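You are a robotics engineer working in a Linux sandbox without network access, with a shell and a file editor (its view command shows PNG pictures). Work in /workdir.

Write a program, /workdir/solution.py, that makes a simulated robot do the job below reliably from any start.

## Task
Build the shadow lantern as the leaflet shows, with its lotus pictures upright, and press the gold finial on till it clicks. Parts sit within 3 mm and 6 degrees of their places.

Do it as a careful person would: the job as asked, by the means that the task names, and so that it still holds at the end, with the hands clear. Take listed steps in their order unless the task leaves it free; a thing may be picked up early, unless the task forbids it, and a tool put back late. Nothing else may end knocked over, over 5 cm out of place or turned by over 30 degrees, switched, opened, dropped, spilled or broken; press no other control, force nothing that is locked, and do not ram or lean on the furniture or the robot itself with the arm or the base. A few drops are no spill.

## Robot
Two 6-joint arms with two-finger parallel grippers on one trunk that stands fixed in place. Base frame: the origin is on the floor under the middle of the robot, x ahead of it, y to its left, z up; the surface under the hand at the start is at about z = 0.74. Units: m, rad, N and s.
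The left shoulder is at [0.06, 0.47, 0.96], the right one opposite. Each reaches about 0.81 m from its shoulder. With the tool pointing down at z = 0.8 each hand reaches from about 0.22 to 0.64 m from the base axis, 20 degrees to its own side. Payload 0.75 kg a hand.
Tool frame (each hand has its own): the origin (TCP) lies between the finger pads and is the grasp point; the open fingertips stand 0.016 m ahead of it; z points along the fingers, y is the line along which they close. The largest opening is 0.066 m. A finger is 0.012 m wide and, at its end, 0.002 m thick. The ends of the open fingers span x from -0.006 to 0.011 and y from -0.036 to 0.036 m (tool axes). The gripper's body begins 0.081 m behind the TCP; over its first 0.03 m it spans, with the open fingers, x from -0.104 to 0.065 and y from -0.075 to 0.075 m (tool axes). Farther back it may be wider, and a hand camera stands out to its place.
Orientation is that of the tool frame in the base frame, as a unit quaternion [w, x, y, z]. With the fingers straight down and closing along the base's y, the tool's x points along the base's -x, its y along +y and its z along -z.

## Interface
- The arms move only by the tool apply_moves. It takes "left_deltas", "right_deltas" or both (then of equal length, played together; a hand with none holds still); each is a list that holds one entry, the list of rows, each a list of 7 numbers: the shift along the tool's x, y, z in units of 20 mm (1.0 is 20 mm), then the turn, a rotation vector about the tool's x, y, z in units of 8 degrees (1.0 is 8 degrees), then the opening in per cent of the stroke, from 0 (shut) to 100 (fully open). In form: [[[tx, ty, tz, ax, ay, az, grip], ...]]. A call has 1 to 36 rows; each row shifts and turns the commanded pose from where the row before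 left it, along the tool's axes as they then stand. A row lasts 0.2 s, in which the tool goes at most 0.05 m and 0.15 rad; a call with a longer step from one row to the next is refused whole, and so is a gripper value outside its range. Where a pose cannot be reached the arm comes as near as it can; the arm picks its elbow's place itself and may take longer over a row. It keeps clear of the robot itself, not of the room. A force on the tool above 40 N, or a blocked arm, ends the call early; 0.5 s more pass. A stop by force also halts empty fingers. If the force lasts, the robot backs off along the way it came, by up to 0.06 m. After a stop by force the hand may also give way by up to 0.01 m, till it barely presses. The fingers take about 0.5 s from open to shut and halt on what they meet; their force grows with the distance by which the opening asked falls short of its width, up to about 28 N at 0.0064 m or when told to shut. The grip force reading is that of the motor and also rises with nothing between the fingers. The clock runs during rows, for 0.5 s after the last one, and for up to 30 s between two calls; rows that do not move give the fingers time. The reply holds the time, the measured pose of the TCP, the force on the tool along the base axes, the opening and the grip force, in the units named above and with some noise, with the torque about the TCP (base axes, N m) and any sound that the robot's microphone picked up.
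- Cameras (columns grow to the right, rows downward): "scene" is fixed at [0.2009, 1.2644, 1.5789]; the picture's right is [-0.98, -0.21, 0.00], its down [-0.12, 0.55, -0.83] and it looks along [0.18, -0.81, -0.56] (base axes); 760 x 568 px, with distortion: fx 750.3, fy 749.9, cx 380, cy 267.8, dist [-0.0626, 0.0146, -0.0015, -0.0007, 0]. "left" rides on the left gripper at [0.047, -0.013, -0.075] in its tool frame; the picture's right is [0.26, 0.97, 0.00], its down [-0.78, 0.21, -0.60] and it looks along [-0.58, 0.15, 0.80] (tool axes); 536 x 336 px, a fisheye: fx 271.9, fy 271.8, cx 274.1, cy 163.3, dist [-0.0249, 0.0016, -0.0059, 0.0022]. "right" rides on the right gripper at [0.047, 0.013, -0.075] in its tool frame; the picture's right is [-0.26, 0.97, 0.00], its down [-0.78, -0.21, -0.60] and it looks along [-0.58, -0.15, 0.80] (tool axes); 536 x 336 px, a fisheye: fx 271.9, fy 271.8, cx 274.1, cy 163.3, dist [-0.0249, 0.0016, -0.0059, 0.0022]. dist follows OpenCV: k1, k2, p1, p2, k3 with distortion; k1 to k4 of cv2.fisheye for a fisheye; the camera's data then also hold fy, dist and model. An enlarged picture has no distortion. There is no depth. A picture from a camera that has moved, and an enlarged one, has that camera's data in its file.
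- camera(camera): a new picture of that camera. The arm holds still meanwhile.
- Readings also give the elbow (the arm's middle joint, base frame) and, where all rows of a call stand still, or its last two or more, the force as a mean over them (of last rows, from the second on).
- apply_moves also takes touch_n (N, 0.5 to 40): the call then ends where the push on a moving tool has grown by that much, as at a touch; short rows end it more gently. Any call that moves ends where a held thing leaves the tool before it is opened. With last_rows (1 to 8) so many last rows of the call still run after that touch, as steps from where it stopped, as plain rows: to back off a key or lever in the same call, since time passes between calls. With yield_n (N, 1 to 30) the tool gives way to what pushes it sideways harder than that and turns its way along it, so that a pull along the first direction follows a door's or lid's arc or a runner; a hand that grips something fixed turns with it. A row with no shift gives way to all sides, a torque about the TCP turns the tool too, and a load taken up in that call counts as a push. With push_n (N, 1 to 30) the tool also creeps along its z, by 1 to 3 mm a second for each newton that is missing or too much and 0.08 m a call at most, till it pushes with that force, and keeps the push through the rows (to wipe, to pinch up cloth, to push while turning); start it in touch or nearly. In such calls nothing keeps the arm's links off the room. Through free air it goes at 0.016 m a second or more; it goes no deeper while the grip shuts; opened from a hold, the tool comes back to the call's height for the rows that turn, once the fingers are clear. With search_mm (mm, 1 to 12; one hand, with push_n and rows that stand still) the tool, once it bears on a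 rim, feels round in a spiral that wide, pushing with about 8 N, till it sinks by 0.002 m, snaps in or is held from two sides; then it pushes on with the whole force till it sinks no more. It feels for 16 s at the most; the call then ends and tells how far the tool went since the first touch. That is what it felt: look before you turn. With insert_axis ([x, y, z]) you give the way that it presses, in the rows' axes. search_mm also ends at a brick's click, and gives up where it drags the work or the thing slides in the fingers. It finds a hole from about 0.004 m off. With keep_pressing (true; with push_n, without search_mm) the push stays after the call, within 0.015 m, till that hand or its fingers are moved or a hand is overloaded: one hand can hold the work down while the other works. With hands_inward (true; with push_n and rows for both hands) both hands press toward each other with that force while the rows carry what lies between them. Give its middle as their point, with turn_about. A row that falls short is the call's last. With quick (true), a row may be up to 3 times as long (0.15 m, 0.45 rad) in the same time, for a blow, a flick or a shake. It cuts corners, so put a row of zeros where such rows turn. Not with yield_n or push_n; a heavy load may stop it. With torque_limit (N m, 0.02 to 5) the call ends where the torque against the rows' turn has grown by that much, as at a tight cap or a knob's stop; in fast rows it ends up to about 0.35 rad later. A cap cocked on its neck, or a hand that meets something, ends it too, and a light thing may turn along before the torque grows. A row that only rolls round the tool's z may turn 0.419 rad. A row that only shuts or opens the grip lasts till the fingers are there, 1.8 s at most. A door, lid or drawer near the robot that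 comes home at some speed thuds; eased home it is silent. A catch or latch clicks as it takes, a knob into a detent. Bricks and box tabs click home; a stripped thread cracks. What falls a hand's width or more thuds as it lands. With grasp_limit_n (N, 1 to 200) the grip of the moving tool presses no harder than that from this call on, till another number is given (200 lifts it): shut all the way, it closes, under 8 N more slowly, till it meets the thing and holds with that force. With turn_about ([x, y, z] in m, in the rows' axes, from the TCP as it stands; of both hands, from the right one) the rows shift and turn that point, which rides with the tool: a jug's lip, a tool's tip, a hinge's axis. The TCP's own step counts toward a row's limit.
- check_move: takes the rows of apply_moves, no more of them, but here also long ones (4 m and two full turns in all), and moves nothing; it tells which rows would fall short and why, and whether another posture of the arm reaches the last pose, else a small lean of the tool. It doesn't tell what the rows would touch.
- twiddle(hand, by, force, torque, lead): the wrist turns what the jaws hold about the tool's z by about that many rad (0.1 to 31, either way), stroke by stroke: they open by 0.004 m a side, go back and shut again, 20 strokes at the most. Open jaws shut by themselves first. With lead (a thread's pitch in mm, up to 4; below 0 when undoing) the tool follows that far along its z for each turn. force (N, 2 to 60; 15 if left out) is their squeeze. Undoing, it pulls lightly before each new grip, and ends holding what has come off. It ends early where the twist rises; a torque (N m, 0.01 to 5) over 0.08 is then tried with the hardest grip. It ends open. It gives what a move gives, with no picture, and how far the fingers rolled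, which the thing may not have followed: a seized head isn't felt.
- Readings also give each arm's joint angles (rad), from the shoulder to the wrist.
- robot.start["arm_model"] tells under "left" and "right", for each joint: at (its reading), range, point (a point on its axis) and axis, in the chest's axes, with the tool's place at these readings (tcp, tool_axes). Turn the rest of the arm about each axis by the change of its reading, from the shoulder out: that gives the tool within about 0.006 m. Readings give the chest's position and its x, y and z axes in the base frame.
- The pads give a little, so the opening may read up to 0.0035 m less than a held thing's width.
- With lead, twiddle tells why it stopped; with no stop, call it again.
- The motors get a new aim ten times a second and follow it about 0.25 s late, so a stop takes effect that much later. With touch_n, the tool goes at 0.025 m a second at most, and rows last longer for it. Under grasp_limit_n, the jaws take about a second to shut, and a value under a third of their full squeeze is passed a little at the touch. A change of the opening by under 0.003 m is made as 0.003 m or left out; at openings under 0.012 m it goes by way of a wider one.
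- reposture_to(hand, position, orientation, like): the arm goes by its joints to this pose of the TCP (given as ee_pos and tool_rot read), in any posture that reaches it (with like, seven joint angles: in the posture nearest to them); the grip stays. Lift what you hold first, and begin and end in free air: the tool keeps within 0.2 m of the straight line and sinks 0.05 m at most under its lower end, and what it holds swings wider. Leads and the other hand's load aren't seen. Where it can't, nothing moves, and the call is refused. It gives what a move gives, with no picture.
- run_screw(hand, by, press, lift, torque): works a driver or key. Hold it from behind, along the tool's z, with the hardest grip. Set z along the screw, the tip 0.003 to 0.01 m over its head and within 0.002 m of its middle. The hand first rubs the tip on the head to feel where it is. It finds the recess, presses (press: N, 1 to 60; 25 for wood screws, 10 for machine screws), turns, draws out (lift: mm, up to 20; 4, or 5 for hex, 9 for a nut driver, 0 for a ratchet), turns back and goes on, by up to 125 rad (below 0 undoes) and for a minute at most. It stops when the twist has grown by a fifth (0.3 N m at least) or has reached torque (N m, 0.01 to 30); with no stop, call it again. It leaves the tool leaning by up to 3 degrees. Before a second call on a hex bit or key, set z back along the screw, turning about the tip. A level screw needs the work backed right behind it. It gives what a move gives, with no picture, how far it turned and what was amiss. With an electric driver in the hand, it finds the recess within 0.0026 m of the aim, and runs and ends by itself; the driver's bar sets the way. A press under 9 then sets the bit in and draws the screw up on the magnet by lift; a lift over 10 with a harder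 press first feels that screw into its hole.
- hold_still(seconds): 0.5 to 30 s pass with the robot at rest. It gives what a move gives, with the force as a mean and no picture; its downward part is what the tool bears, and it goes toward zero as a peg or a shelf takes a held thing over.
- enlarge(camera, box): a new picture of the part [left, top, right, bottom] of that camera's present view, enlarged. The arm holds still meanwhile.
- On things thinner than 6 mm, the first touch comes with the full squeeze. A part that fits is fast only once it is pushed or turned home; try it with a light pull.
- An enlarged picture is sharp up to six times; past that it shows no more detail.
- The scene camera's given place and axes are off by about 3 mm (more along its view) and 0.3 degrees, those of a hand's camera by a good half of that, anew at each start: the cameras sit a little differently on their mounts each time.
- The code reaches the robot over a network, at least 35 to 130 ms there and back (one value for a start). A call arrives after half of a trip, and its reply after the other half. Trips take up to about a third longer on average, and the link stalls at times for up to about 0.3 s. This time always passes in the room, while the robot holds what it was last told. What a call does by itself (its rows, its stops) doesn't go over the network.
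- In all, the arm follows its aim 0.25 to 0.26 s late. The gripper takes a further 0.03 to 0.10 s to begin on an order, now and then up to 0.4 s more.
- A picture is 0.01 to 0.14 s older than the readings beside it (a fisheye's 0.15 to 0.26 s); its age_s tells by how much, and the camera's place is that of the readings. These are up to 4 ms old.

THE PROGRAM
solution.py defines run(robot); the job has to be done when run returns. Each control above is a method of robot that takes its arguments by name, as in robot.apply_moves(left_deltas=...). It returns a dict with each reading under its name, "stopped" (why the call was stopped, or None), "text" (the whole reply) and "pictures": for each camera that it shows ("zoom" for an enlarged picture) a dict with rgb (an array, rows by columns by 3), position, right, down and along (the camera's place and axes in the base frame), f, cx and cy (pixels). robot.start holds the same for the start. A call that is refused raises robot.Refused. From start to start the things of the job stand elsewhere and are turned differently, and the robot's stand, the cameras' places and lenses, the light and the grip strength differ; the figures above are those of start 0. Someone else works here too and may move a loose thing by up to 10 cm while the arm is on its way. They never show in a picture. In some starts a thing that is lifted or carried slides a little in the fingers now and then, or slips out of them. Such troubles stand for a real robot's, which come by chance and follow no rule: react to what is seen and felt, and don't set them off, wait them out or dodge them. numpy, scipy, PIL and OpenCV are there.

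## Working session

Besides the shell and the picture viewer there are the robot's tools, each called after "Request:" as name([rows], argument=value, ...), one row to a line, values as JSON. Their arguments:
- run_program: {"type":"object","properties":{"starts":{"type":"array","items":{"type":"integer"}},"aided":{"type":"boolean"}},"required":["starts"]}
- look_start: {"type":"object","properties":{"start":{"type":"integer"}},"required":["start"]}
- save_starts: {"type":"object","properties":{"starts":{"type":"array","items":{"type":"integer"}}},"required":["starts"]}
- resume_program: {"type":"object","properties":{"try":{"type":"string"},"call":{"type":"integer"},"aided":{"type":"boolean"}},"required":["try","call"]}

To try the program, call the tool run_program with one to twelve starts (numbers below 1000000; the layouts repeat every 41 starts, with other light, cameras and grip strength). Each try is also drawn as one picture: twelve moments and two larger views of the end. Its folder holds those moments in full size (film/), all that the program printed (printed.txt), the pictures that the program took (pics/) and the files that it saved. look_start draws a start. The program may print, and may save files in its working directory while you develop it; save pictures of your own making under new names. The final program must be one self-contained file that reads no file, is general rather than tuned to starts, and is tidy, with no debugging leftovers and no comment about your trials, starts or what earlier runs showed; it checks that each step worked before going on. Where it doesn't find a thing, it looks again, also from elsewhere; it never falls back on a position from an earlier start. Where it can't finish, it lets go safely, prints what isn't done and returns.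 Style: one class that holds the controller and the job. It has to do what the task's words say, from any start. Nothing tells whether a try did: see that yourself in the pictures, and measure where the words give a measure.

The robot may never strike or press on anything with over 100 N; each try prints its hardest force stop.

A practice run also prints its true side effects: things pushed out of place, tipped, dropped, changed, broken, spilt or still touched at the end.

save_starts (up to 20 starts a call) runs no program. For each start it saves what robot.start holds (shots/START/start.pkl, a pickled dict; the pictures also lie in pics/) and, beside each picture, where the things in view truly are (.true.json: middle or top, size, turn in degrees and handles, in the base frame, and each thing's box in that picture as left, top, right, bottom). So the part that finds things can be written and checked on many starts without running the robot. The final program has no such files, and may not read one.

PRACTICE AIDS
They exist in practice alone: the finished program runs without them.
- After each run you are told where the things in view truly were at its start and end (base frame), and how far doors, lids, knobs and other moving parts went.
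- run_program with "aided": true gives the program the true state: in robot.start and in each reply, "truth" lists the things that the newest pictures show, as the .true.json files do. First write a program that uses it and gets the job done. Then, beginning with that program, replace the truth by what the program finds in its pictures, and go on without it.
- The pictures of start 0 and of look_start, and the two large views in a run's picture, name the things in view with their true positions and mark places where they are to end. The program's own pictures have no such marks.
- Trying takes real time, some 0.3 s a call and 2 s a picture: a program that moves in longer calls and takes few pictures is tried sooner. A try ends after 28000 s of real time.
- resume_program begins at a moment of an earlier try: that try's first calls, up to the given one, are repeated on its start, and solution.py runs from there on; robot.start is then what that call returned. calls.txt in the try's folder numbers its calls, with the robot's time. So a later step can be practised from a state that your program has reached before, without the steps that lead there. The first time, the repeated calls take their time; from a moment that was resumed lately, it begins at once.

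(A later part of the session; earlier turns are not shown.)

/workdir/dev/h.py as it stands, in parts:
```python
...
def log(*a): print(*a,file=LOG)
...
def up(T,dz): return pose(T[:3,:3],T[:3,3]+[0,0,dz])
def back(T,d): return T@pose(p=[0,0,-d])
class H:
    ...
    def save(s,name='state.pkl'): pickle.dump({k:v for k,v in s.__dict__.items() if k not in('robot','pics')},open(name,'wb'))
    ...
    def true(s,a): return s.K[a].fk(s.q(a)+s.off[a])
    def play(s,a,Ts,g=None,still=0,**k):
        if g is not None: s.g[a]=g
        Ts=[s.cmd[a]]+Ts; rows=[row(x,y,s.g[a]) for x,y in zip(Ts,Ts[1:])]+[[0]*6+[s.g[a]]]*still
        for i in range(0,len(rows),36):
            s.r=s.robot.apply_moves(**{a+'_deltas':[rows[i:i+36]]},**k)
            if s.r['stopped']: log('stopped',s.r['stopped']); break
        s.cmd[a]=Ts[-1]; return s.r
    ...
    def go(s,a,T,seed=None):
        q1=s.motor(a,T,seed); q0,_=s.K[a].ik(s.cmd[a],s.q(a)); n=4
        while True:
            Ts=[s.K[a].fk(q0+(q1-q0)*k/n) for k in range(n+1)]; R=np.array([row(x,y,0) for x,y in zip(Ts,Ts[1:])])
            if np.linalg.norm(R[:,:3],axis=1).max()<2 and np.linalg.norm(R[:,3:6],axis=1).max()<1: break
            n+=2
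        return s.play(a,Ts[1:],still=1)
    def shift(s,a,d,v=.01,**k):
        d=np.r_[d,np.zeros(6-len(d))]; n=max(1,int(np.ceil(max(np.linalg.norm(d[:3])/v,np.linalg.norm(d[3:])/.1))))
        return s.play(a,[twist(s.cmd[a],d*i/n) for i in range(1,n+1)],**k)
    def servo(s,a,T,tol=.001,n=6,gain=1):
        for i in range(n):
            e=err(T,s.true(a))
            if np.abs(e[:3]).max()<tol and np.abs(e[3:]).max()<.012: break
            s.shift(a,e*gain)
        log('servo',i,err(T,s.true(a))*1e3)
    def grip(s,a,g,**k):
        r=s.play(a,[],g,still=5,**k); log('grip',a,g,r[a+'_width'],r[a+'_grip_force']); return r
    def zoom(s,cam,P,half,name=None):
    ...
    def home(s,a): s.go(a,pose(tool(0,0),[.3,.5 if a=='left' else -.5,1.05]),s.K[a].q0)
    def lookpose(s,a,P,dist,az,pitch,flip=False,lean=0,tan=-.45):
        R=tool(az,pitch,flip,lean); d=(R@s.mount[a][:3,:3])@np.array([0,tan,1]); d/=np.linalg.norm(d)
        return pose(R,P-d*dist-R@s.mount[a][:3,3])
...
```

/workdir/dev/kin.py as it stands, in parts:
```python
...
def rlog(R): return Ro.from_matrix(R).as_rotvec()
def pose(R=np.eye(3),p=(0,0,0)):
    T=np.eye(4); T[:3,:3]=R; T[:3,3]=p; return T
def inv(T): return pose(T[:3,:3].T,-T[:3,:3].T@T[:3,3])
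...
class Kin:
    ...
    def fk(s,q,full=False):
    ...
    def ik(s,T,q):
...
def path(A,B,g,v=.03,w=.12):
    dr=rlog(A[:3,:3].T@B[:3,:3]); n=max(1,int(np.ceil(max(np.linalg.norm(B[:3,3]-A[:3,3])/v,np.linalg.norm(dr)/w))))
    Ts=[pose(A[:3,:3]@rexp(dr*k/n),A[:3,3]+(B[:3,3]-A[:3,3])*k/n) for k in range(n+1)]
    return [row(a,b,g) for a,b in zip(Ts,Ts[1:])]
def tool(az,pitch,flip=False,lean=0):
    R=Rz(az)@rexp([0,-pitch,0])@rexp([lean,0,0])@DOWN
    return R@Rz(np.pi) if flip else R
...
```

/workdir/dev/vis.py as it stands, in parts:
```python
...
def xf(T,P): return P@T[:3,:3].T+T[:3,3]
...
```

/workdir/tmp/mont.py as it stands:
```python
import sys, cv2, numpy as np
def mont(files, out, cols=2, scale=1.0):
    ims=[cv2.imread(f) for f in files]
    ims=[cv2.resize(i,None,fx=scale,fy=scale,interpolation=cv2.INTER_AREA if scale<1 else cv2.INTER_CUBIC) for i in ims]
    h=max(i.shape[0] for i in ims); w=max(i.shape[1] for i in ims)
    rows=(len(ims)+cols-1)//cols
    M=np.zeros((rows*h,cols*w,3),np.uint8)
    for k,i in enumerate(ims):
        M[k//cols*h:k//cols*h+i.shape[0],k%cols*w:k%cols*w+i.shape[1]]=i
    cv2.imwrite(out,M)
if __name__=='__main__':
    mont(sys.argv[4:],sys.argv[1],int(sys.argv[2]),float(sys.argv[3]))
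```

```bash
cd /workdir; cat > tmp/g.py <<'E'
import sys,glob; sys.path.insert(0,'dev')
from vis import *
import pickle
np.set_printoptions(precision=1,suppress=True,linewidth=250)
err=lambda A,B: np.r_[A[:3,3]-B[:3,3],rlog(A[:3,:3]@B[:3,:3].T)]
Ks,m0,B0,D=pickle.load(open('runs/013_start4/cal2.pkl','rb'))
K=Ks['left']
for d in D:
    q,_=K.ik(d[3]@inv(m0['left']),d[1]); dq=q-d[1]
    if d[7]=='now': ref=dq; print('   ',np.degrees(d[1]),dq*1e3)
    print('%5s'%d[7],'%.2f'%d[5],(dq-ref)*1e3,' lag',(d[1]-d[2])*1e3,' err',err(d[3],K.fk(d[1]+ref)@m0['left'])*1e3)
E
python3 tmp/g.py
```

```text
    [ 61.7  28.1  74.3 -26.   61.5  37. ] [-14.3 -16.1  23.7  41.5 -17.7  36.4]
  now 0.98 [0. 0. 0. 0. 0. 0.]  lag [ 3.6 -7.6  7.9  7.3  9.2 -4.8]  err [ 0. -0.  0.  0.  0. -0.]
 late 0.98 [ 0.   0.9 -1.3 -1.1 -0.3  0.4]  lag [ 3.5 -7.5  6.7  7.2  8.9 -4.7]  err [ 0.3 -0.3 -0.  -0.3 -1.2 -0.1]
 j0+1 0.98 [-0.2  0.2 -0.7 -1.  -0.1  0. ]  lag [ 5.4 -5.   5.  -0.7  2.5  2.3]  err [ 0.3 -0.   0.1 -0.1 -1.1 -0. ]
 j0-1 0.98 [ 0.4  0.4 -0.6 -1.9 -0.6  1.2]  lag [ 0.  -4.3  4.7 -0.3  6.1  2.1]  err [ 0.1 -0.2  0.  -0.3 -1.8 -0. ]
 j1+1 0.99 [-0.1  0.2 -0.5 -1.  -1.   0.4]  lag [ 0.1 17.2  4.6  1.7  5.3  3.9]  err [ 0.2 -0.2  0.1 -0.8 -1.4 -0.2]
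 j1-1 0.98 [ 0.2 -0.1  0.  -1.4 -0.5  0.9]  lag [ 0.2 -9.5  4.2 -0.2 -0.8  2.6]  err [ 0.1 -0.1  0.1 -0.3 -1.4  0. ]
 j2+1 0.98 [ 0.4  0.6 -1.  -1.6 -0.4  0.8]  lag [ 0.3 -8.8  9.8  6.1  4.7  0.7]  err [ 0.1 -0.3  0.  -0.2 -1.6 -0.2]
 j2-1 0.98 [ 0.3  1.2 -2.3 -1.8  0.2  0.6]  lag [ 0.6 -9.1  0.9  2.6 -3.6  5.2]  err [ 0.3 -0.4  0.1 -0.2 -1.9 -0. ]
 j3+1 0.98 [-0.3  0.3 -0.9 -1.2 -0.4  0.1]  lag [ 0.9 -6.9 -0.1  9.   5.4  2.3]  err [ 0.4 -0.1  0.1 -0.3 -1.4 -0.1]
 j3-1 0.99 [-0.2  0.4 -0.9 -1.5 -0.5  0.5]  lag [ 1.1 -6.4 -0.3  3.8  1.9  2.3]  err [ 0.4 -0.1  0.1 -0.3 -1.6  0.1]
 j4+1 0.98 [ 0.2  0.5 -0.8 -1.2 -0.3  0.6]  lag [ 0.9 -5.3  2.2  2.9  5.5  4.5]  err [ 0.1 -0.2  0.  -0.3 -1.2 -0. ]
 j4-1 0.98 [ 0.8  0.7 -0.9 -1.8 -0.4  1.5]  lag [ 0.3 -5.1  2.7 -2.1 -3.5  3.6]  err [-0.  -0.4 -0.  -0.4 -1.6  0. ]
 j5+1 0.98 [-0.1  0.4 -0.2 -1.3 -0.9  0.7]  lag [ 1.2 -4.3  1.4  3.8  3.3  7.7]  err [ 0.3 -0.1 -0.1 -0.3 -1.3  0. ]
 j5-1 0.98 [ 0.1  0.5 -0.6 -1.5 -0.9  0.8]  lag [ 1.1 -4.1  1.6  4.   4.9 -4.8]  err [ 0.2 -0.2 -0.1 -0.4 -1.5 -0.1]
    [ 60.4  36.5  57.7 -24.4  71.7  35.9] [-14.  -20.3  32.6  39.6 -25.   38.3]
  now 0.86 [0. 0. 0. 0. 0. 0.]  lag [  5.9 -12.2  19.2   4.4  -1.7   2.5]  err [ 0. -0.  0.  0.  0.  0.]
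 late 0.84 [ 0.1  0.6 -1.2 -0.4  0.9  0.2]  lag [  5.6 -12.   18.1   4.3  -1.8   2.6]  err [ 0.  -0.1  0.   0.4 -0.2  0.3]
 j0+1 0.83 [ 0.4  0.6 -0.8 -0.6  1.1 -0.1]  lag [ 1.5 -6.8 10.5  3.2 -3.9  3.2]  err [-0.1 -0.1 -0.1  1.  -0.2 -0.1]
 j0-1 0.81 [ 0.9  0.7 -1.2 -0.6  1.6  0.3]  lag [-0.1 -6.3  9.8  3.5  0.2  2.6]  err [-0.3 -0.2  0.   1.  -0.1 -0. ]
 j1+1 0.83 [ 0.5  1.1 -0.9 -0.4  1.   0.2]  lag [ 0.9 21.4  1.7  3.5  4.   2.4]  err [-0.1 -0.2 -0.3  1.1  0.2 -0. ]
 j1-1 0.82 [ 0.4 -0.7  0.7 -0.6  0.6  0. ]  lag [ 1.3 -3.1  0.7  2.3  3.6  3.2]  err [-0.2  0.1  0.2  0.8 -0.2 -0.2]
 j2+1 0.83 [ 0.2 -0.4  0.9 -0.1 -0.3  0. ]  lag [ 1.4  0.2 -0.2  3.5  9.8  2. ]  err [-0.2  0.  -0.1  0.2  0.1 -0.3]
 j2-1 0.81 [ 0.2  0.2 -0.8  0.5  1.5 -0.4]  lag [  1.2   0.6 -16.6   3.2   9.4   1.7]  err [-0.2 -0.   0.1  0.6  0.8 -0. ]
 j3+1 0.79 [ 0.1 -0.1 -0.3  0.6  0.7 -0.4]  lag [ 1.3  0.3 -6.8  0.6  4.8 -0.7]  err [-0.1 -0.   0.2 -0.   0.5 -0.1]
 j3-1 0.80 [-0.1  1.8 -3.   0.6  1.9 -1. ]  lag [ 1.5 -0.4 -1.6 -4.3  1.1  0.6]  err [ 0.1 -0.2 -0.1  0.7  0.7 -0. ]
 j4+1 0.82 [ 0.1  0.7 -0.3  0.1  0.  -0.2]  lag [ 1.6  0.8 -3.5  2.7 10.8  0.6]  err [-0.  -0.1 -0.3  0.4  0.3 -0.3]
 j4-1 0.82 [ 0.5  0.3  0.  -0.   0.2  0.3]  lag [ 1.4  1.5 -2.9  4.9  4.7  0.1]  err [-0.2 -0.1 -0.2  0.4  0.3 -0.2]
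 j5+1 0.83 [-0.1  0.   0.1 -0.   0.3 -0.2]  lag [ 1.8  2.2 -3.2  3.5  0.1 10.6]  err [ 0.   0.1 -0.1  0.5  0.2  0.1]
 j5-1 0.82 [ 0.7  0.9 -0.5 -0.6  0.7  0.7]  lag [ 1.2  1.5  0.5  3.4  6.7 -3.7]  err [-0.2 -0.2 -0.3  1.   0.   0. ]
    [47.2 12.7 98.5 -5.4 36.9 47.7] [-16.3 -12.9  12.6  37.7  -9.5  35.7]
  now 0.95 [0. 0. 0. 0. 0. 0.]  lag [ 5.8 15.3 -1.8  4.7 -0.2 -0. ]  err [ 0. -0. -0.  0.  0. -0.]
 late 0.94 [ 0.  -0.8  1.5  2.7 -1.8  0.1]  lag [ 5.4 14.5 -0.5  5.3 -0.6 -0.2]  err [-0.3 -0.1  0.  -2.5  1.2  0.9]
 j0+1 0.93 [-0.  -1.2  3.   2.5 -3.1  0.2]  lag [ 4.5  8.5  3.1  6.2 -1.6  0.8]  err [-0.4  0.1 -0.2 -2.7  0.9  0.9]
 j0-1 0.91 [-0.  -1.1  1.6  2.5 -1.5  0.2]  lag [-1.7  6.   6.2  2.2  0.5  1.7]  err [-0.3 -0.   0.1 -2.4  1.1  1. ]
 j1+1 0.93 [-0.3 -1.3  2.8  2.8 -2.8  0.1]  lag [-1.6 13.1  5.8 10.8 -0.8 -3.8]  err [-0.3  0.1 -0.1 -2.8  1.   1.3]
 j1-1 0.92 [ 0.3 -1.2  2.2  2.  -1.6  0.6]  lag [ -1.8 -10.1   5.2   8.    2.7  -3.8]  err [-0.5  0.  -0.  -2.   1.2  0.8]
 j2+1 0.91 [-0.  -0.6  2.3  2.7 -3.1  0.2]  lag [-1.6 -9.1 13.7  8.7  2.4  1.4]  err [-0.3 -0.1 -0.2 -2.9  1.   1.1]
 j2-1 0.90 [-0.2 -1.   1.   3.1 -1.4 -0.4]  lag [-1.2 -7.6 -5.3 -0.6 -1.4  3.4]  err [-0.2 -0.1  0.3 -2.9  1.1  0.9]
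 j3+1 0.89 [-0.1 -0.4  1.1  2.8 -1.9  0.3]  lag [-1.  -7.2 -0.3  4.7 -0.9  2.9]  err [-0.2 -0.2  0.  -2.9  1.2  1.2]
 j3-1 0.90 [-0.4 -1.   1.8  3.3 -1.6 -0.4]  lag [-0.5 -4.8 -0.4 -1.7  1.2  2.9]  err [-0.3  0.1  0.  -2.6  1.6  1.1]
 j4+1 0.91 [-0.5 -0.3  1.6  3.3 -2.4 -0.5]  lag [ -0.6  -5.2   1.1  19.7   1.8 -12.4]  err [-0.1 -0.  -0.1 -2.9  1.3  1.2]
 j4-1 0.91 [-0.3 -1.3  2.1  2.3 -1.7  0.3]  lag [-0.8 -4.   1.1  8.4 -7.5 -0.4]  err [-0.3  0.2  0.1 -2.3  1.   1.2]
 j5+1 0.90 [-0.4 -0.6  1.5  3.1 -1.9 -0.3]  lag [-0.7 -4.5  2.4  3.3  0.8  7.6]  err [-0.2  0.  -0.1 -2.5  1.4  1.1]
 j5-1 0.92 [ 0.  -0.4  1.4  3.  -2.   0.2]  lag [ -1.1  -4.1   2.    9.   -0.2 -10.8]  err [-0.2 -0.2 -0.1 -2.7  1.4  1.1]
    [ 64.3  43.2  47.1 -24.9  84.5  45.7] [-14.4 -23.2  39.3  43.2 -29.1  37.1]
  now 0.88 [0. 0. 0. 0. 0. 0.]  lag [ 1.5 -3.5  5.4  6.6  2.5  4.7]  err [ 0. -0.  0.  0.  0.  0.]
 late 0.89 [ 0.2  0.1 -0.6 -0.9  1.7  0.6]  lag [ 1.4 -2.5  3.   6.5  3.1  4.2]  err [-0.   0.1  0.1  1.2 -0.3  1. ]
 j0+1 0.89 [ 0.4 -1.3  2.  -1.2  0.6  1. ]  lag [  4.    7.6 -14.8   5.    7.6  -1.3]  err [-0.3  0.3  0.1  1.3 -0.5  0.7]
 j0-1 0.89 [ 0.4 -1.2  1.6 -1.4  0.6  0.9]  lag [-1.3  7.4 -5.5  5.1  6.8 -1. ]  err [-0.2  0.3  0.2  1.1 -0.9  0.7]
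 j1+1 0.89 [-0.3 -0.7  1.3 -0.5  0.4  0.8]  lag [ -0.7  37.5 -16.    4.4  13.6  -4.2]  err [ 0.1  0.3  0.   0.8 -0.   1.1]
 j1-1 0.89 [ 0.5 -0.3  0.6 -1.   1.   1. ]  lag [ -1.   -0.1 -14.7   3.4   4.4  -3.8]  err [-0.2  0.1  0.   1.1 -0.5  0.9]
 j2+1 0.88 [ 0.2 -0.5  0.2 -1.3  0.9  0.6]  lag [ -0.7   4.9 -10.7   3.3   8.9  -3.3]  err [-0.   0.1  0.2  0.8 -1.   0.6]
 j2-1 0.88 [ 0.1 -1.2  1.  -0.8  1.2  0.6]  lag [ -0.6   7.3 -13.5   1.2   4.1  -2.6]  err [-0.1  0.3  0.4  1.  -0.3  0.9]
 j3+1 0.88 [ 0.2 -1.1  2.  -0.7 -0.1  1.3]  lag [ -0.8  10.3 -19.7   2.3  11.6  -3.4]  err [-0.1  0.2  0.   0.5 -0.4  0.9]
 j3-1 0.88 [ 0.5 -2.2  2.8 -0.8  0.5  1.2]  lag [ -0.8  11.7 -20.2   1.9   8.2  -3.1]  err [-0.4  0.4  0.4  0.9 -0.3  0.8]
 j4+1 0.88 [ 0.2  0.  -1.6 -0.8  3.  -0.4]  lag [ -0.6  11.1 -16.4   3.9  12.   -2.5]  err [-0.1  0.2  0.5  1.6 -0.2  0.6]
 j4-1 0.88 [ 0.2 -0.4  1.1 -1.1  0.4  1.1]  lag [ -0.2  10.6 -16.9   2.2   7.9  -0. ]  err [-0.1  0.2 -0.1  1.  -0.6  1. ]
 j5+1 0.89 [ 0.2 -0.4 -0.1 -0.6  1.8  0.6]  lag [ -0.4  11.1 -13.3   2.3  12.6   5.7]  err [-0.1  0.2  0.3  1.1 -0.1  1.1]
 j5-1 0.88 [ 0.1 -0.6 -0.4 -0.7  1.8  0.4]  lag [ -0.3  10.6 -11.6   2.9   4.2 -10.4]  err [-0.1  0.2  0.4  0.8 -0.3  0.9]
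    [52.4 39.6 52.7 -7.4 75.7  9.6] [-16.7 -14.5  20.4  40.4 -16.7  33.8]
  now 0.88 [0. 0. 0. 0. 0. 0.]  lag [ -2.2  32.6 -27.3   5.9  16.7   2.9]  err [ 0. -0. -0. -0.  0. -0.]
 late 0.87 [ 0.3 -1.1  1.8  3.4 -2.8 -2.8]  lag [ -2.3  30.8 -24.5   6.3  14.6   2.6]  err [-0.4 -0.3  0.  -3.1  1.  -3.2]
 j0+1 0.85 [ 0.5 -0.4  1.6  3.9 -2.6 -2.7]  lag [  0.2  25.6 -15.9   3.    4.7   1.1]  err [-0.5 -0.4 -0.3 -2.9  1.8 -3.1]
 j0-1 0.87 [ 0.5  0.5 -0.6  3.9 -1.5 -3.1]  lag [ -2.5  23.8 -10.    4.4   5.4  -1.6]  err [-0.3 -0.6 -0.1 -3.   1.7 -3.4]
 j1+1 0.87 [ 0.2  0.6 -1.1  4.2 -0.5 -3.4]  lag [ -2.2  26.7 -11.2   3.1   9.   -1.3]  err [-0.3 -0.5  0.  -2.7  2.2 -3.4]
 j1-1 0.86 [ 0.   1.1 -2.   4.4 -0.5 -3.5]  lag [ -2.4   3.8 -14.5   4.7  12.5  -1.7]  err [-0.1 -0.5  0.  -3.1  2.1 -3.3]
 j2+1 0.85 [ 0.1  0.8 -2.1  4.3 -0.1 -3.6]  lag [-2.3  4.1 -0.3  8.1  4.9 -1.4]  err [-0.2 -0.5  0.2 -3.   2.  -3.5]
 j2-1 0.87 [ 0.2  1.4 -2.8  4.2  0.2 -3.3]  lag [ -2.2   5.7 -19.7   4.9   4.1  -1.5]  err [-0.2 -0.6  0.1 -2.8  2.  -3.3]
 j3+1 0.87 [-0.2  1.3 -2.1  4.4 -0.3 -3.7]  lag [ -2.    6.1 -18.9   4.2   6.6  -1.4]  err [-0.  -0.5 -0.  -2.8  2.2 -3.2]
 j3-1 0.85 [-0.   0.6 -0.9  4.2 -1.4 -3.4]  lag [ -2.    6.5 -18.2   3.3   6.3  -1.4]  err [-0.1 -0.5 -0.  -3.1  1.8 -3.3]
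 j4+1 0.86 [-0.4  1.4 -2.8  3.7  0.4 -4. ]  lag [ -1.7   8.5 -17.8   2.1  11.6  -1. ]  err [ 0.1 -0.4  0.1 -2.3  1.7 -3.3]
 j4-1 0.87 [-0.   0.9 -1.3  4.  -0.9 -3.3]  lag [ -1.9   9.3 -13.4   8.3   5.3  -2.1]  err [-0.1 -0.5 -0.1 -2.8  1.9 -3.1]
 j5+1 0.87 [ 0.6  0.2 -0.5  3.6 -1.  -2.8]  lag [ -2.4   9.8 -13.5   5.6   4.8   9.5]  err [-0.4 -0.5  0.1 -2.6  1.6 -3.3]
 j5-1 0.85 [ 0.3  1.3 -3.5  4.5  0.8 -3.5]  lag [ -2.4   9.2 -10.9   6.7   4.1  -7.8]  err [-0.2 -0.7  0.4 -3.1  2.2 -3.4]
```

```bash
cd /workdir
sed -i 's/return s.play(a,Ts\[1:\],still=1)/return s.play(a,Ts[1:],still=3)/' dev/h.py
cat > solution.py <<'E'
import sys; sys.path.insert(0,'/workdir/dev')
from h import *
def run(robot):
    s=H(robot,'/workdir/runs/010_start25/state.pkl'); a='left'; b='right'
    G=pose(tool(np.radians(-4),np.radians(50)),[.443,.399,.85])
    s.g[a]=60
    s.go(a,up(back(G,.05),.1),s.K[a].q0); s.go(a,back(G,.05)); s.servo(a,back(G,.05)); s.zoom(a,G[:3,3],.05,'pre')
    s.shift(a,G[:3,2]*.05); s.servo(a,G); s.zoom(a,G[:3,3],.05,'at'); s.grip(a,0); s.zoom(a,G[:3,3],.05,'held'); log(s.true(a))
    s.shift(a,[0,0,.03],v=.005); s.shift(a,[0,0,.17],v=.02); log(s.r['text'])
    P=np.array([.33,.02,1.1])
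    k=0
    for az,pitch,fl in((-1.57,.87,0),(-.8,.87,0),(0,.87,0)):
        s.go(a,pose(tool(az,pitch,fl),P+[0,.0,0]))
        if k==0: s.go(b,s.lookpose(b,P+[0,0,-.02],.27,1.2,1.2,tan=-.3),s.K[b].q0)
        s.play(a,[],still=3); T=s.true(a)
        s.zoom(b,T[:3,3]-T[:3,2]*.06,.16,f'grip{k}'); s.zoom(b,T[:3,3]-[0,0,.1],.025,f'foot{k}'); k+=1
    s.zoom(a,T[:3,3]-[0,0,.07],.06,'own')
    s.save(); pickle.dump(s.pics,open('pics.pkl','wb'))
E
```

```text
(no output)
```

Request:
resume_program(try="010_start25", call=33, aided=true)

```text
start 25: the program ran to its end; ended at 107 s after 31 calls; force stops 0; side effects: den post2 is still touched; picture: runs/014_start25/film.png
truly, at the start (base frame, m): lantern base middle [0.372, 0.121, 0.799], turned -99.0 degrees; lantern post middle [0.452, 0.519, 0.827], turned -94.0 degrees; lantern post middle [0.447, 0.459, 0.827], turned -94.0 degrees; lantern post middle [0.443, 0.399, 0.827], turned -94.0 degrees; lantern post middle [0.439, 0.339, 0.827], turned -94.0 degrees; lantern roof middle [0.282, 0.516, 0.776], turned 28.0 degrees; lotus panel middle [0.385, -0.082, 0.809], turned -97.0 degrees; lotus panel middle [0.369, -0.213, 0.809], turned -97.0 degrees; lotus panel middle [0.454, -0.09, 0.809], turned -97.0 degrees; lotus panel middle [0.439, -0.221, 0.809], turned -97.0 degrees; battery tea light middle [0.43, -0.007, 0.764], turned -176.0 degrees; battery tea light middle [0.333, -0.023, 0.773], turned -130.0 degrees; shadow drum middle [0.642, -0.177, 0.768], turned 35.0 degrees; lantern finial middle [0.528, 0.503, 0.751], turned 74.0 degrees; lantern panel board middle [0.334, -0.143, 0.753], turned -97.0 degrees; shadow lantern leaflet middle [0.648, 0.123, 0.873], turned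 -95.0 degrees
truly, at the end (base frame, m): lantern base middle [0.372, 0.121, 0.799], turned -99.0 degrees; lantern post middle [0.452, 0.519, 0.827], turned -94.0 degrees; lantern post middle [0.447, 0.459, 0.827], turned -94.0 degrees; lantern post middle [0.331, 0.022, 1.074], turned -90.0 degrees; lantern post middle [0.439, 0.339, 0.827], turned -94.0 degrees; lantern roof middle [0.282, 0.516, 0.776], turned 28.0 degrees; lotus panel middle [0.385, -0.082, 0.809], turned -97.0 degrees; lotus panel middle [0.369, -0.213, 0.809], turned -97.0 degrees; lotus panel middle [0.454, -0.09, 0.809], turned -97.0 degrees; lotus panel middle [0.439, -0.221, 0.809], turned -97.0 degrees; battery tea light middle [0.43, -0.007, 0.764], turned -176.0 degrees; battery tea light middle [0.333, -0.023, 0.773], turned -130.0 degrees; shadow drum middle [0.642, -0.177, 0.768], turned 35.0 degrees; lantern finial middle [0.528, 0.503, 0.751], turned 74.0 degrees; lantern panel board middle [0.334, -0.143, 0.753], turned -97.0 degrees; shadow lantern leaflet middle [0.648, 0.123, 0.873], turned -95.0 degrees
```

```bash
cd /workdir/runs/014_start25; cat log.txt; python3 ../../tmp/mont.py ../../tmp/m.png 4 0.9 pre.png at.png held.png own.png grip0.png grip1.png grip2.png foot1.png
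```

```text
servo 2 [0.17 0.59 0.91 0.53 2.64 1.  ]
servo 5 [-0.4   1.44 -1.15  1.78  2.68  3.98]
grip left 0 0.0148 30.8
[[-0.64  0.08  0.76  0.44]
 [ 0.05  1.   -0.06  0.4 ]
 [-0.76 -0.   -0.64  0.85]
 [ 0.    0.    0.    1.  ]]
clock: 87.2
left_ee_pos: [0.4372, 0.3994, 1.0419]
left_tool_rot: [0.414, 0.052, 0.909, -0.005]
left_contact_force: [-1.0, -0.9, -3.5]
left_moment: [-0.01, -0.07, 0.02]
left_width: 0.0148
left_grip_force: 31.2
left_joint angles: [0.258, -0.367, 0.0, 2.236, -0.333, 0.449, 0.382]
left_elbow: [0.01, 0.4831, 1.2611]
right_ee_pos: [0.2997, -0.4988, 1.047]
right_tool_rot: [-0.001, 0.0, 1.0, 0.011]
right_contact_force: [1.6, -0.1, -0.7]
right_moment: [0.02, -0.04, 0.01]
right_width: 0.0661
right_grip_force: 0.1
right_joint angles: [-0.136, -0.384, 0.0, 2.0, 0.021, 1.531, -0.138]
right_elbow: [0.0032, -0.4618, 1.26]
left joints allow a turn about the tool's z of: [3.316, -2.618]
chest position: [0.0, 0.0001, 0.9599]
chest axes: [[1.0, 0.0, 0.0], [0.0, 1.0, 0.0], [0.0, 0.0, 1.0]]
```

View /workdir/tmp/m.png

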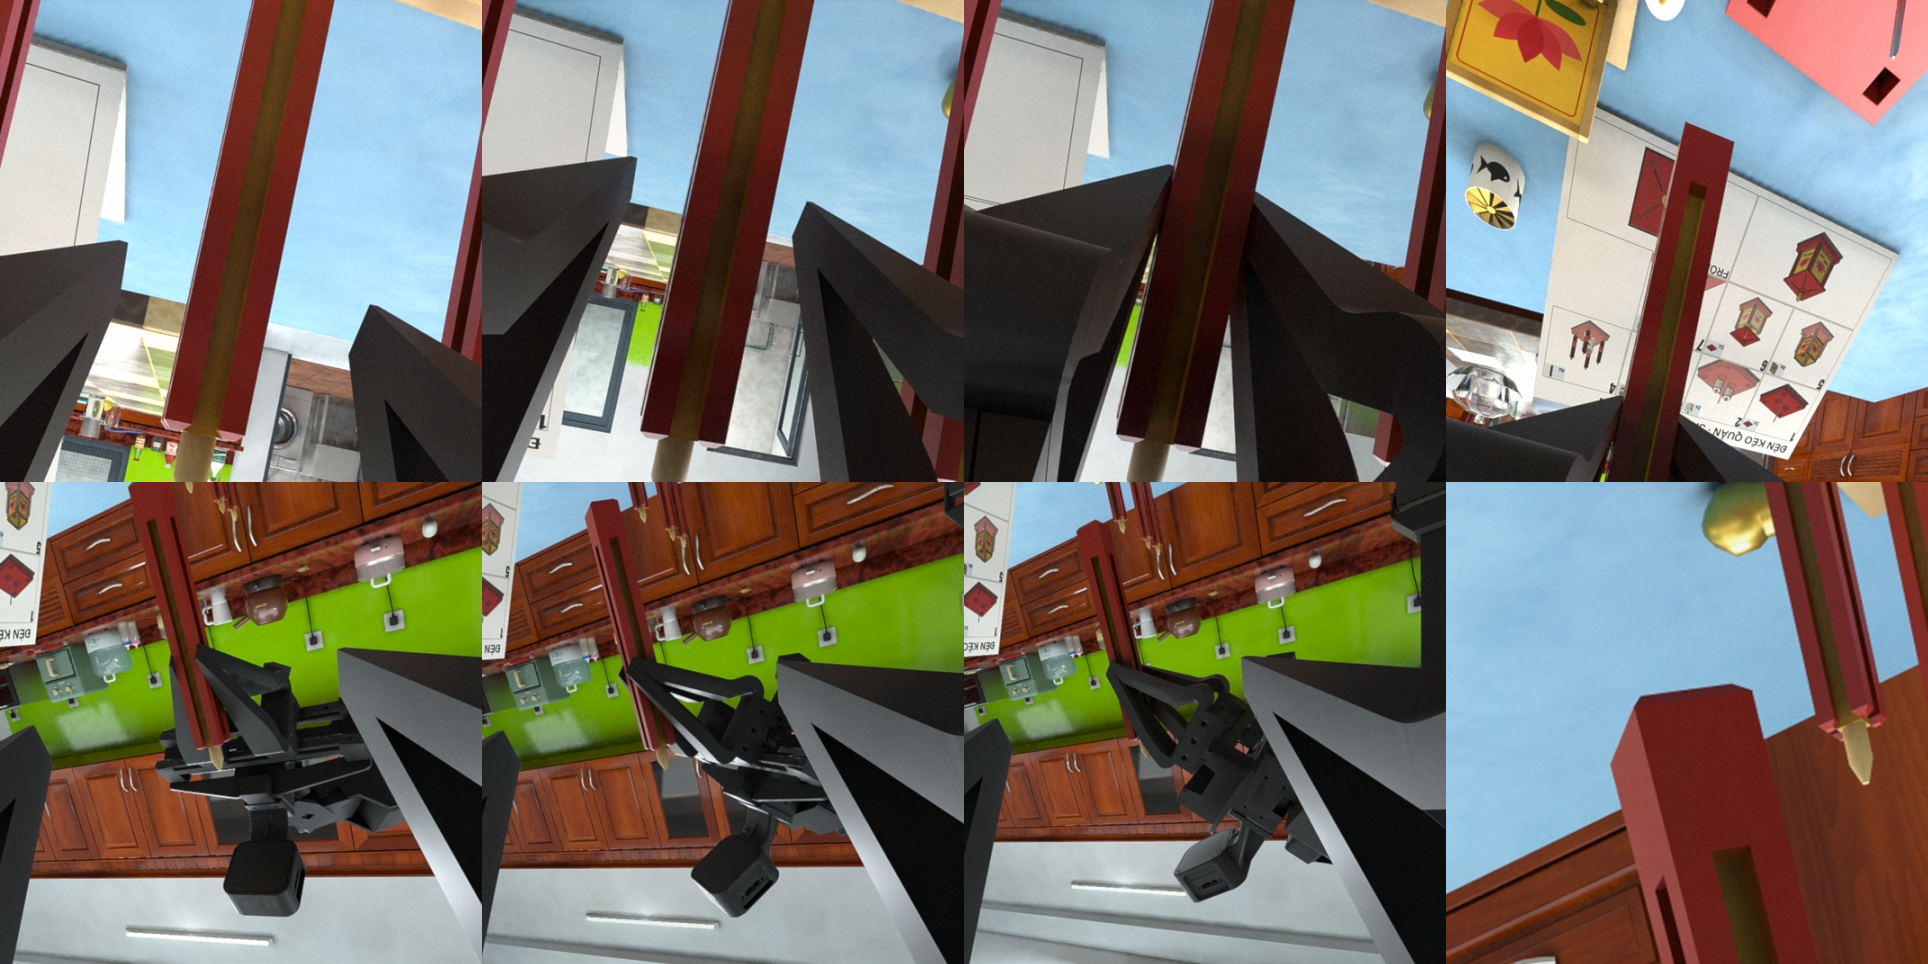

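```bash
cd /workdir; tail -3 runs/014_start25/calls.txt | cut -c1-200; cat > solution.py <<'E'
import sys; sys.path.insert(0,'/workdir/dev')
from h import *
def run(robot):
    s=H(robot,'/workdir/runs/014_start25/state.pkl'); a='left'; b='right'
    # side views of the right gripper, from the left camera? use right as observer of left
    P=np.array([.33,.06,1.12])
    s.go(b,s.lookpose(b,P+[-.04,0,.02],.3,1.5,1.45,tan=-.4),s.K[b].q0)
    s.go(a,pose(tool(0,.87),P)); T=s.true(a); s.zoom(b,T[:3,3]-T[:3,2]*.08,.17,'side'); s.zoom(b,T[:3,3]-T[:3,2]*.03,.07,'side2'); s.zoom(b,T[:3,3]-[0,0,.095],.025,'foot')
    s.go(a,pose(tool(-1.57,.3),P)); T=s.true(a); s.zoom(b,T[:3,3]-T[:3,2]*.08,.17,'front'); s.zoom(b,T[:3,3]-T[:3,2]*.03,.07,'front2')
    s.home(b)
    # insert in the near-left hole
    Hh=xf(s.base.T,np.array([-.055,-.055,.027])); log(Hh)
    R=tool(np.radians(-9),np.radians(50))
    s.go(a,pose(R,Hh+[0,0,.1+.08])); s.go(a,pose(R,Hh+[0,0,.1+.02])); s.servo(a,pose(R,Hh+[0,0,.1+.012]))
    s.zoom(a,Hh,.06,'above')
    for i in range(6):
        r=s.shift(a,[0,0,-.007],v=.003); log((s.true(a)[:3,3]-Hh)*1e3,r['left_contact_force'],r['stopped'])
    s.zoom(a,Hh,.06,'in')
    s.grip(a,50); s.shift(a,-R[:,2]*.06); s.zoom(a,Hh+[0,0,.05],.1,'after'); s.shift(a,[0,0,.15],v=.03)
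    s.save(); pickle.dump(s.pics,open('pics.pkl','wb'))
E
```

```text
62 106.4 s enlarge
63 106.6 s enlarge
64 106.7 s enlarge
```

Request:
resume_program(try="014_start25", call=64, aided=true)

```text
start 25: the program ran to its end; ended at 147 s after 29 calls; force stops 0; side effects: none; picture: runs/015_start25/film.png
truly, at the start (base frame, m): lantern base middle [0.372, 0.121, 0.799], turned -99.0 degrees; lantern post middle [0.452, 0.519, 0.827], turned -94.0 degrees; lantern post middle [0.447, 0.459, 0.827], turned -94.0 degrees; lantern post middle [0.443, 0.399, 0.827], turned -94.0 degrees; lantern post middle [0.439, 0.339, 0.827], turned -94.0 degrees; lantern roof middle [0.282, 0.516, 0.776], turned 28.0 degrees; lotus panel middle [0.385, -0.082, 0.809], turned -97.0 degrees; lotus panel middle [0.369, -0.213, 0.809], turned -97.0 degrees; lotus panel middle [0.454, -0.09, 0.809], turned -97.0 degrees; lotus panel middle [0.439, -0.221, 0.809], turned -97.0 degrees; battery tea light middle [0.43, -0.007, 0.764], turned -176.0 degrees; battery tea light middle [0.333, -0.023, 0.773], turned -130.0 degrees; shadow drum middle [0.642, -0.177, 0.768], turned 35.0 degrees; lantern finial middle [0.528, 0.503, 0.751], turned 74.0 degrees; lantern panel board middle [0.334, -0.143, 0.753], turned -97.0 degrees; shadow lantern leaflet middle [0.648, 0.123, 0.873], turned -95.0 degrees
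truly, at the end (base frame, m): lantern base middle [0.372, 0.121, 0.799], turned -99.0 degrees; lantern post middle [0.452, 0.519, 0.827], turned -94.0 degrees; lantern post middle [0.447, 0.459, 0.827], turned -94.0 degrees; lantern post middle [0.416, 0.16, 0.776], turned -102.0 degrees; lantern post middle [0.439, 0.339, 0.827], turned -94.0 degrees; lantern roof middle [0.282, 0.516, 0.776], turned 28.0 degrees; lotus panel middle [0.385, -0.082, 0.809], turned -97.0 degrees; lotus panel middle [0.369, -0.213, 0.809], turned -97.0 degrees; lotus panel middle [0.454, -0.09, 0.809], turned -97.0 degrees; lotus panel middle [0.439, -0.221, 0.809], turned -97.0 degrees; battery tea light middle [0.43, -0.007, 0.764], turned -176.0 degrees; battery tea light middle [0.333, -0.023, 0.773], turned -130.0 degrees; shadow drum middle [0.642, -0.177, 0.768], turned 35.0 degrees; lantern finial middle [0.528, 0.503, 0.751], turned 74.0 degrees; cake box leaflet middle [0.28, -0.701, 0.873], turned 0.0 degrees; lantern post board middle [0.34, 0.437, 0.753], turned -94.0 degrees
```

```bash
cd /workdir/runs/015_start25; cat log.txt; python3 ../../tmp/mont.py ../../tmp/m.png 4 0.9 side.png side2.png front.png front2.png foot.png above.png in.png after.png
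```

```text
[0.33 0.18 0.77]
servo 5 [ 1.23  2.7   0.75  2.7   1.48 14.1 ]
[ -0.22  -4.91 109.56] [-0.9, 0.6, 2.1] None
[  0.38  -5.82 103.06] [0.6, -0.8, 2.1] None
[  2.39  -7.13 101.68] [-1.7, 1.4, 8.6] None
[  5.19  -8.34 101.18] [-2.8, 3.6, 16.5] None
[  9.39  -8.96 100.39] [-1.4, 5.6, 22.4] None
[ 13.49 -10.18  99.3 ] [1.1, 5.7, 27.7] None
grip left 50 0.0331 0.0
```

View /workdir/tmp/m.png

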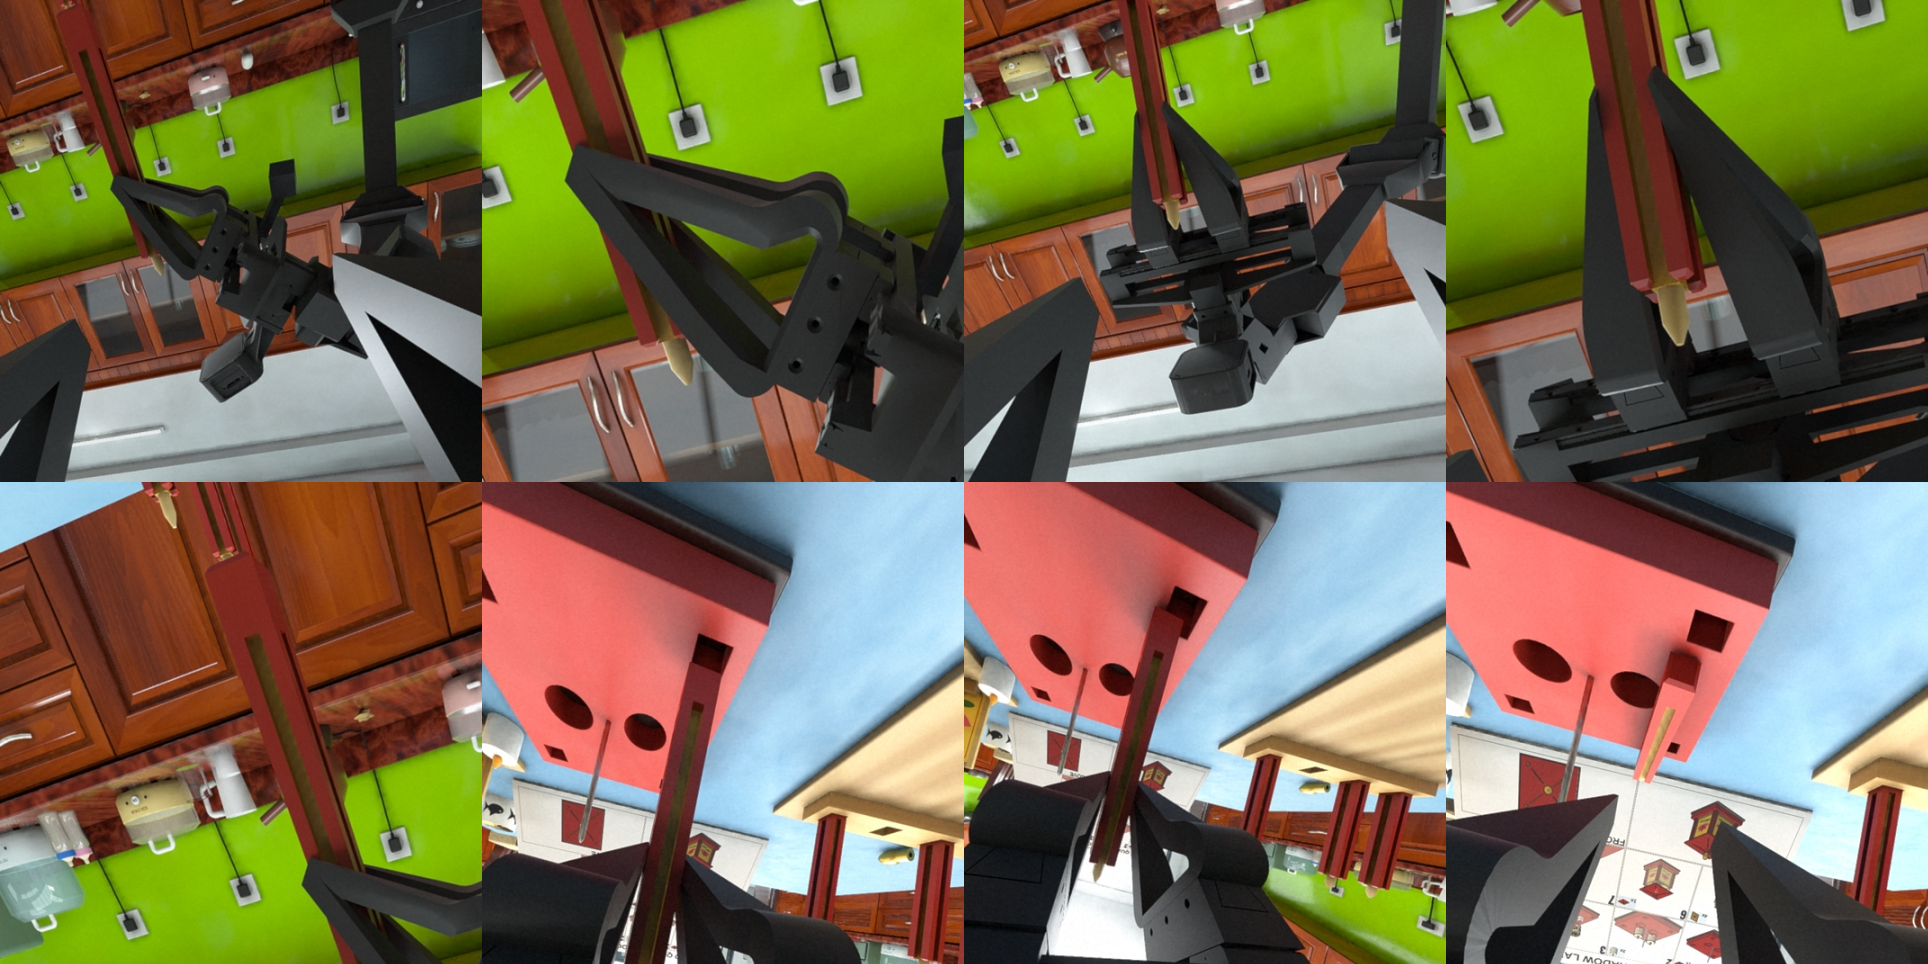

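```bash
cd /workdir
for r in 005 006 007 009; do ls runs/${r}_*; cat runs/${r}_*/solution.py | head -40; done
```

```text
calls.txt
film
film.png
pics
printed.txt
solution.py
import numpy as np, cv2, time, sys, os, pickle
from scipy.spatial.transform import Rotation as Ro
def q2R(q): return Ro.from_quat([q[1],q[2],q[3],q[0]]).as_matrix()
def run(robot):
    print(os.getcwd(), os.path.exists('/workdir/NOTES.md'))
    last=[robot.start]
    def show(tag,r,t):
        p=np.array(r['right_ee_pos']); p0=np.array(last[0]['right_ee_pos'])
        dr=Ro.from_matrix(q2R(r['right_tool_rot'])@q2R(last[0]['right_tool_rot']).T).as_rotvec(degrees=True)
        print(tag,'clk',r['clock'],'p',p,'dp',np.round((p-p0)*1000,1),'dr',np.round(dr,2),'F',r['right_contact_force'],r['stopped'],list(r['pictures']),'%.2f'%(time.time()-t))
        last[0]=r
    def mv(tag,rows,**k):
        t=time.time()
        r=robot.apply_moves(right_deltas=[rows],**k); show(tag,r,t); return r
    Z=[0,0,0,0,0,0,100]
    for i in range(3): r=mv('zero',[Z])
    print(r['text'])
    mv('y+40',[[0,1,0,0,0,0,100]]*2)
    for i in range(3): mv('zero',[Z])
    for i in range(6): mv('y+.5',[[0,.025,0,0,0,0,100]])
    for i in range(10): mv('y-1',[[0,-.05,0,0,0,0,100]])
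    for i in range(8): mv('x+1',[[.05,0,0,0,0,0,100]])
    for i in range(8): mv('x-1',[[-.05,0,0,0,0,0,100]])
    for i in range(8): mv('z+1',[[0,0,.05,0,0,0,100]])
    for i in range(8): mv('z-1',[[0,0,-.05,0,0,0,100]])
    for i in range(6): mv('rz+.5',[[0,0,0,0,0,1/16,100]])
    for i in range(6): mv('ry+.5',[[0,0,0,0,1/16,0,100]])
    for i in range(6): mv('ry-.5',[[0,0,0,0,-1/16,0,100]])
    t=time.time(); r=robot.camera(camera='right'); print(time.time()-t, r['text'], r.keys())
    t=time.time(); r=robot.enlarge(camera='right',box=[0,0,536,336]); print(time.time()-t, r['text'], {k:(v if k!='rgb' else v.shape) for k,v in r['pictures']['zoom'].items()})
    t=time.time(); r=robot.enlarge(camera='right',box=[150,0,400,150]); print(time.time()-t, r['text'], {k:(v if k!='rgb' else v.shape) for k,v in r['pictures']['zoom'].items()})
    t=time.time(); r=robot.enlarge(camera='right',box=[0,0,100,100]); print(time.time()-t, r['text'], {k:(v if k!='rgb' else v.shape) for k,v in r['pictures']['zoom'].items()})
    t=time.time(); r=robot.check_move(right_deltas=[[[0,0,-10,0,0,0,100],[-30,0,0,0,0,0,100]]]); print(time.time()-t, r)
calls.txt
film
film.png
log.pkl
pics
printed.txt
solution.py
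import sys; sys.path.insert(0,'/workdir/dev')
from kin import *
import pickle
def run(robot):
    side='left'
    K=Kin(robot.start,side); cmd=[reading(robot.start,side)]; L=[]
    def go(T,tag,still=0):
        rows=path(cmd[0],T,100)+[[0]*6+[100]]*still
        r=robot.apply_moves(**{side+'_deltas':[rows]}); cmd[0]=T; r.pop('truth',0)
        L.append((tag,T,r)); return r
    T0=pose(DOWN,[.42,.12,.95])
    r=go(T0,'init',2)
    q0,_=K.ik(T0,joints(r,side))
    for j in range(6):
        st=.003
        seq=list(range(1,13))+list(range(11,-13,-1))+list(range(-11,1))
        for k in seq:
            q=q0.copy(); q[j]+=st*k
            go(K.fk(q),(j,k*st))
    pickle.dump((L,q0),open('log.pkl','wb'))
calls.txt
film
film.png
log.pkl
pics
printed.txt
solution.py
import sys; sys.path.insert(0,'/workdir/dev')
from kin import *
import pickle
def run(robot):
    side='left'
    K=Kin(robot.start,side); cmd=[reading(robot.start,side)]; L=[]
    def go(T,tag,still=0,v=.03,**k):
        rows=path(cmd[0],T,100,v=v)+[[0]*6+[100]]*still
        r=robot.apply_moves(**{side+'_deltas':[rows]},**k); cmd[0]=T; r.pop('truth',0)
        L.append((tag,T,r)); return r
    T0=pose(DOWN,[.42,.12,.95])
    sh=lambda x,y,z: pose(DOWN,T0[:3,3]+np.array([x,y,z])*1e-3)
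    r=go(T0,'init',2)
    for i in range(3): go(T0,'still',2)
    for i in range(10): go(sh(0,0,(i+1)*1e-3),'tiny',2)
    for i in range(10): go(sh(0,0,(i+1)*1e-1),'.1',2)
    for i in range(6):
        go(sh(0,0,30),'up'); go(T0,'back fast',2)
    for i in range(6):
        go(sh(0,0,30),'up'); go(T0,'back slow',2,v=.002)
    for i in range(6):
        go(sh(0,0,-30),'up'); go(T0,'from below slow',2,v=.002)
    for i in range(6):
        go(sh(0,0,30),'up'); go(T0,'back touch',2,v=.002,touch_n=30)
    pickle.dump(L,open('log.pkl','wb'))
calls.txt
film
film.png
log.pkl
pics
printed.txt
solution.py
import sys; sys.path.insert(0,'/workdir/dev')
from kin import *
import pickle
def run(robot):
    side='left'
    K=Kin(robot.start,side); cmd=[reading(robot.start,side)]; L=[]
    def play(qs,tag,still=0):
        Ts=[cmd[0]]+[K.fk(q) for q in qs]
        rows=[row(a,b,100) for a,b in zip(Ts,Ts[1:])]+[[0]*6+[100]]*still
        r=robot.apply_moves(**{side+'_deltas':[rows]}); cmd[0]=Ts[-1]; r.pop('truth',0)
        L.append((tag,cmd[0],r)); return r
    T0=pose(tool(-.7,.7),[.44,.10,.93])
    q0,_=K.ik(T0,K.q0)
    r=robot.reposture_to(hand=side,position=list(T0[:3,3]),orientation=R2q(T0[:3,:3]),like=list(np.insert(q0,2,0))); cmd[0]=T0; r.pop('truth',0); L.append(('repost',T0,r))
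    D=np.array([6,14,9,4,4,9])*1e-3
    def deg(q,n=16,a=1.6): return [q+D*a*(-1)**k*(1-k/n) for k in range(n+1)]
    play(deg(q0),'deg',2)
    for j,st in((2,.0006),(4,.0004)):
        for k in list(range(1,7))+list(range(5,-7,-1))+list(range(-5,1)):
            q=q0.copy(); q[j]+=k*st; play([q],('ramp',j,k),4)
    rng=np.random.default_rng(0)
    for n,a in((16,1.6),(8,1.4),(30,1.6)):
        for i in range(8):
            play([q0+rng.normal(0,.015,6)],'away'); play(deg(q0,n,a),'deg%d'%n,2)
    pickle.dump(L,open('log.pkl','wb'))
```

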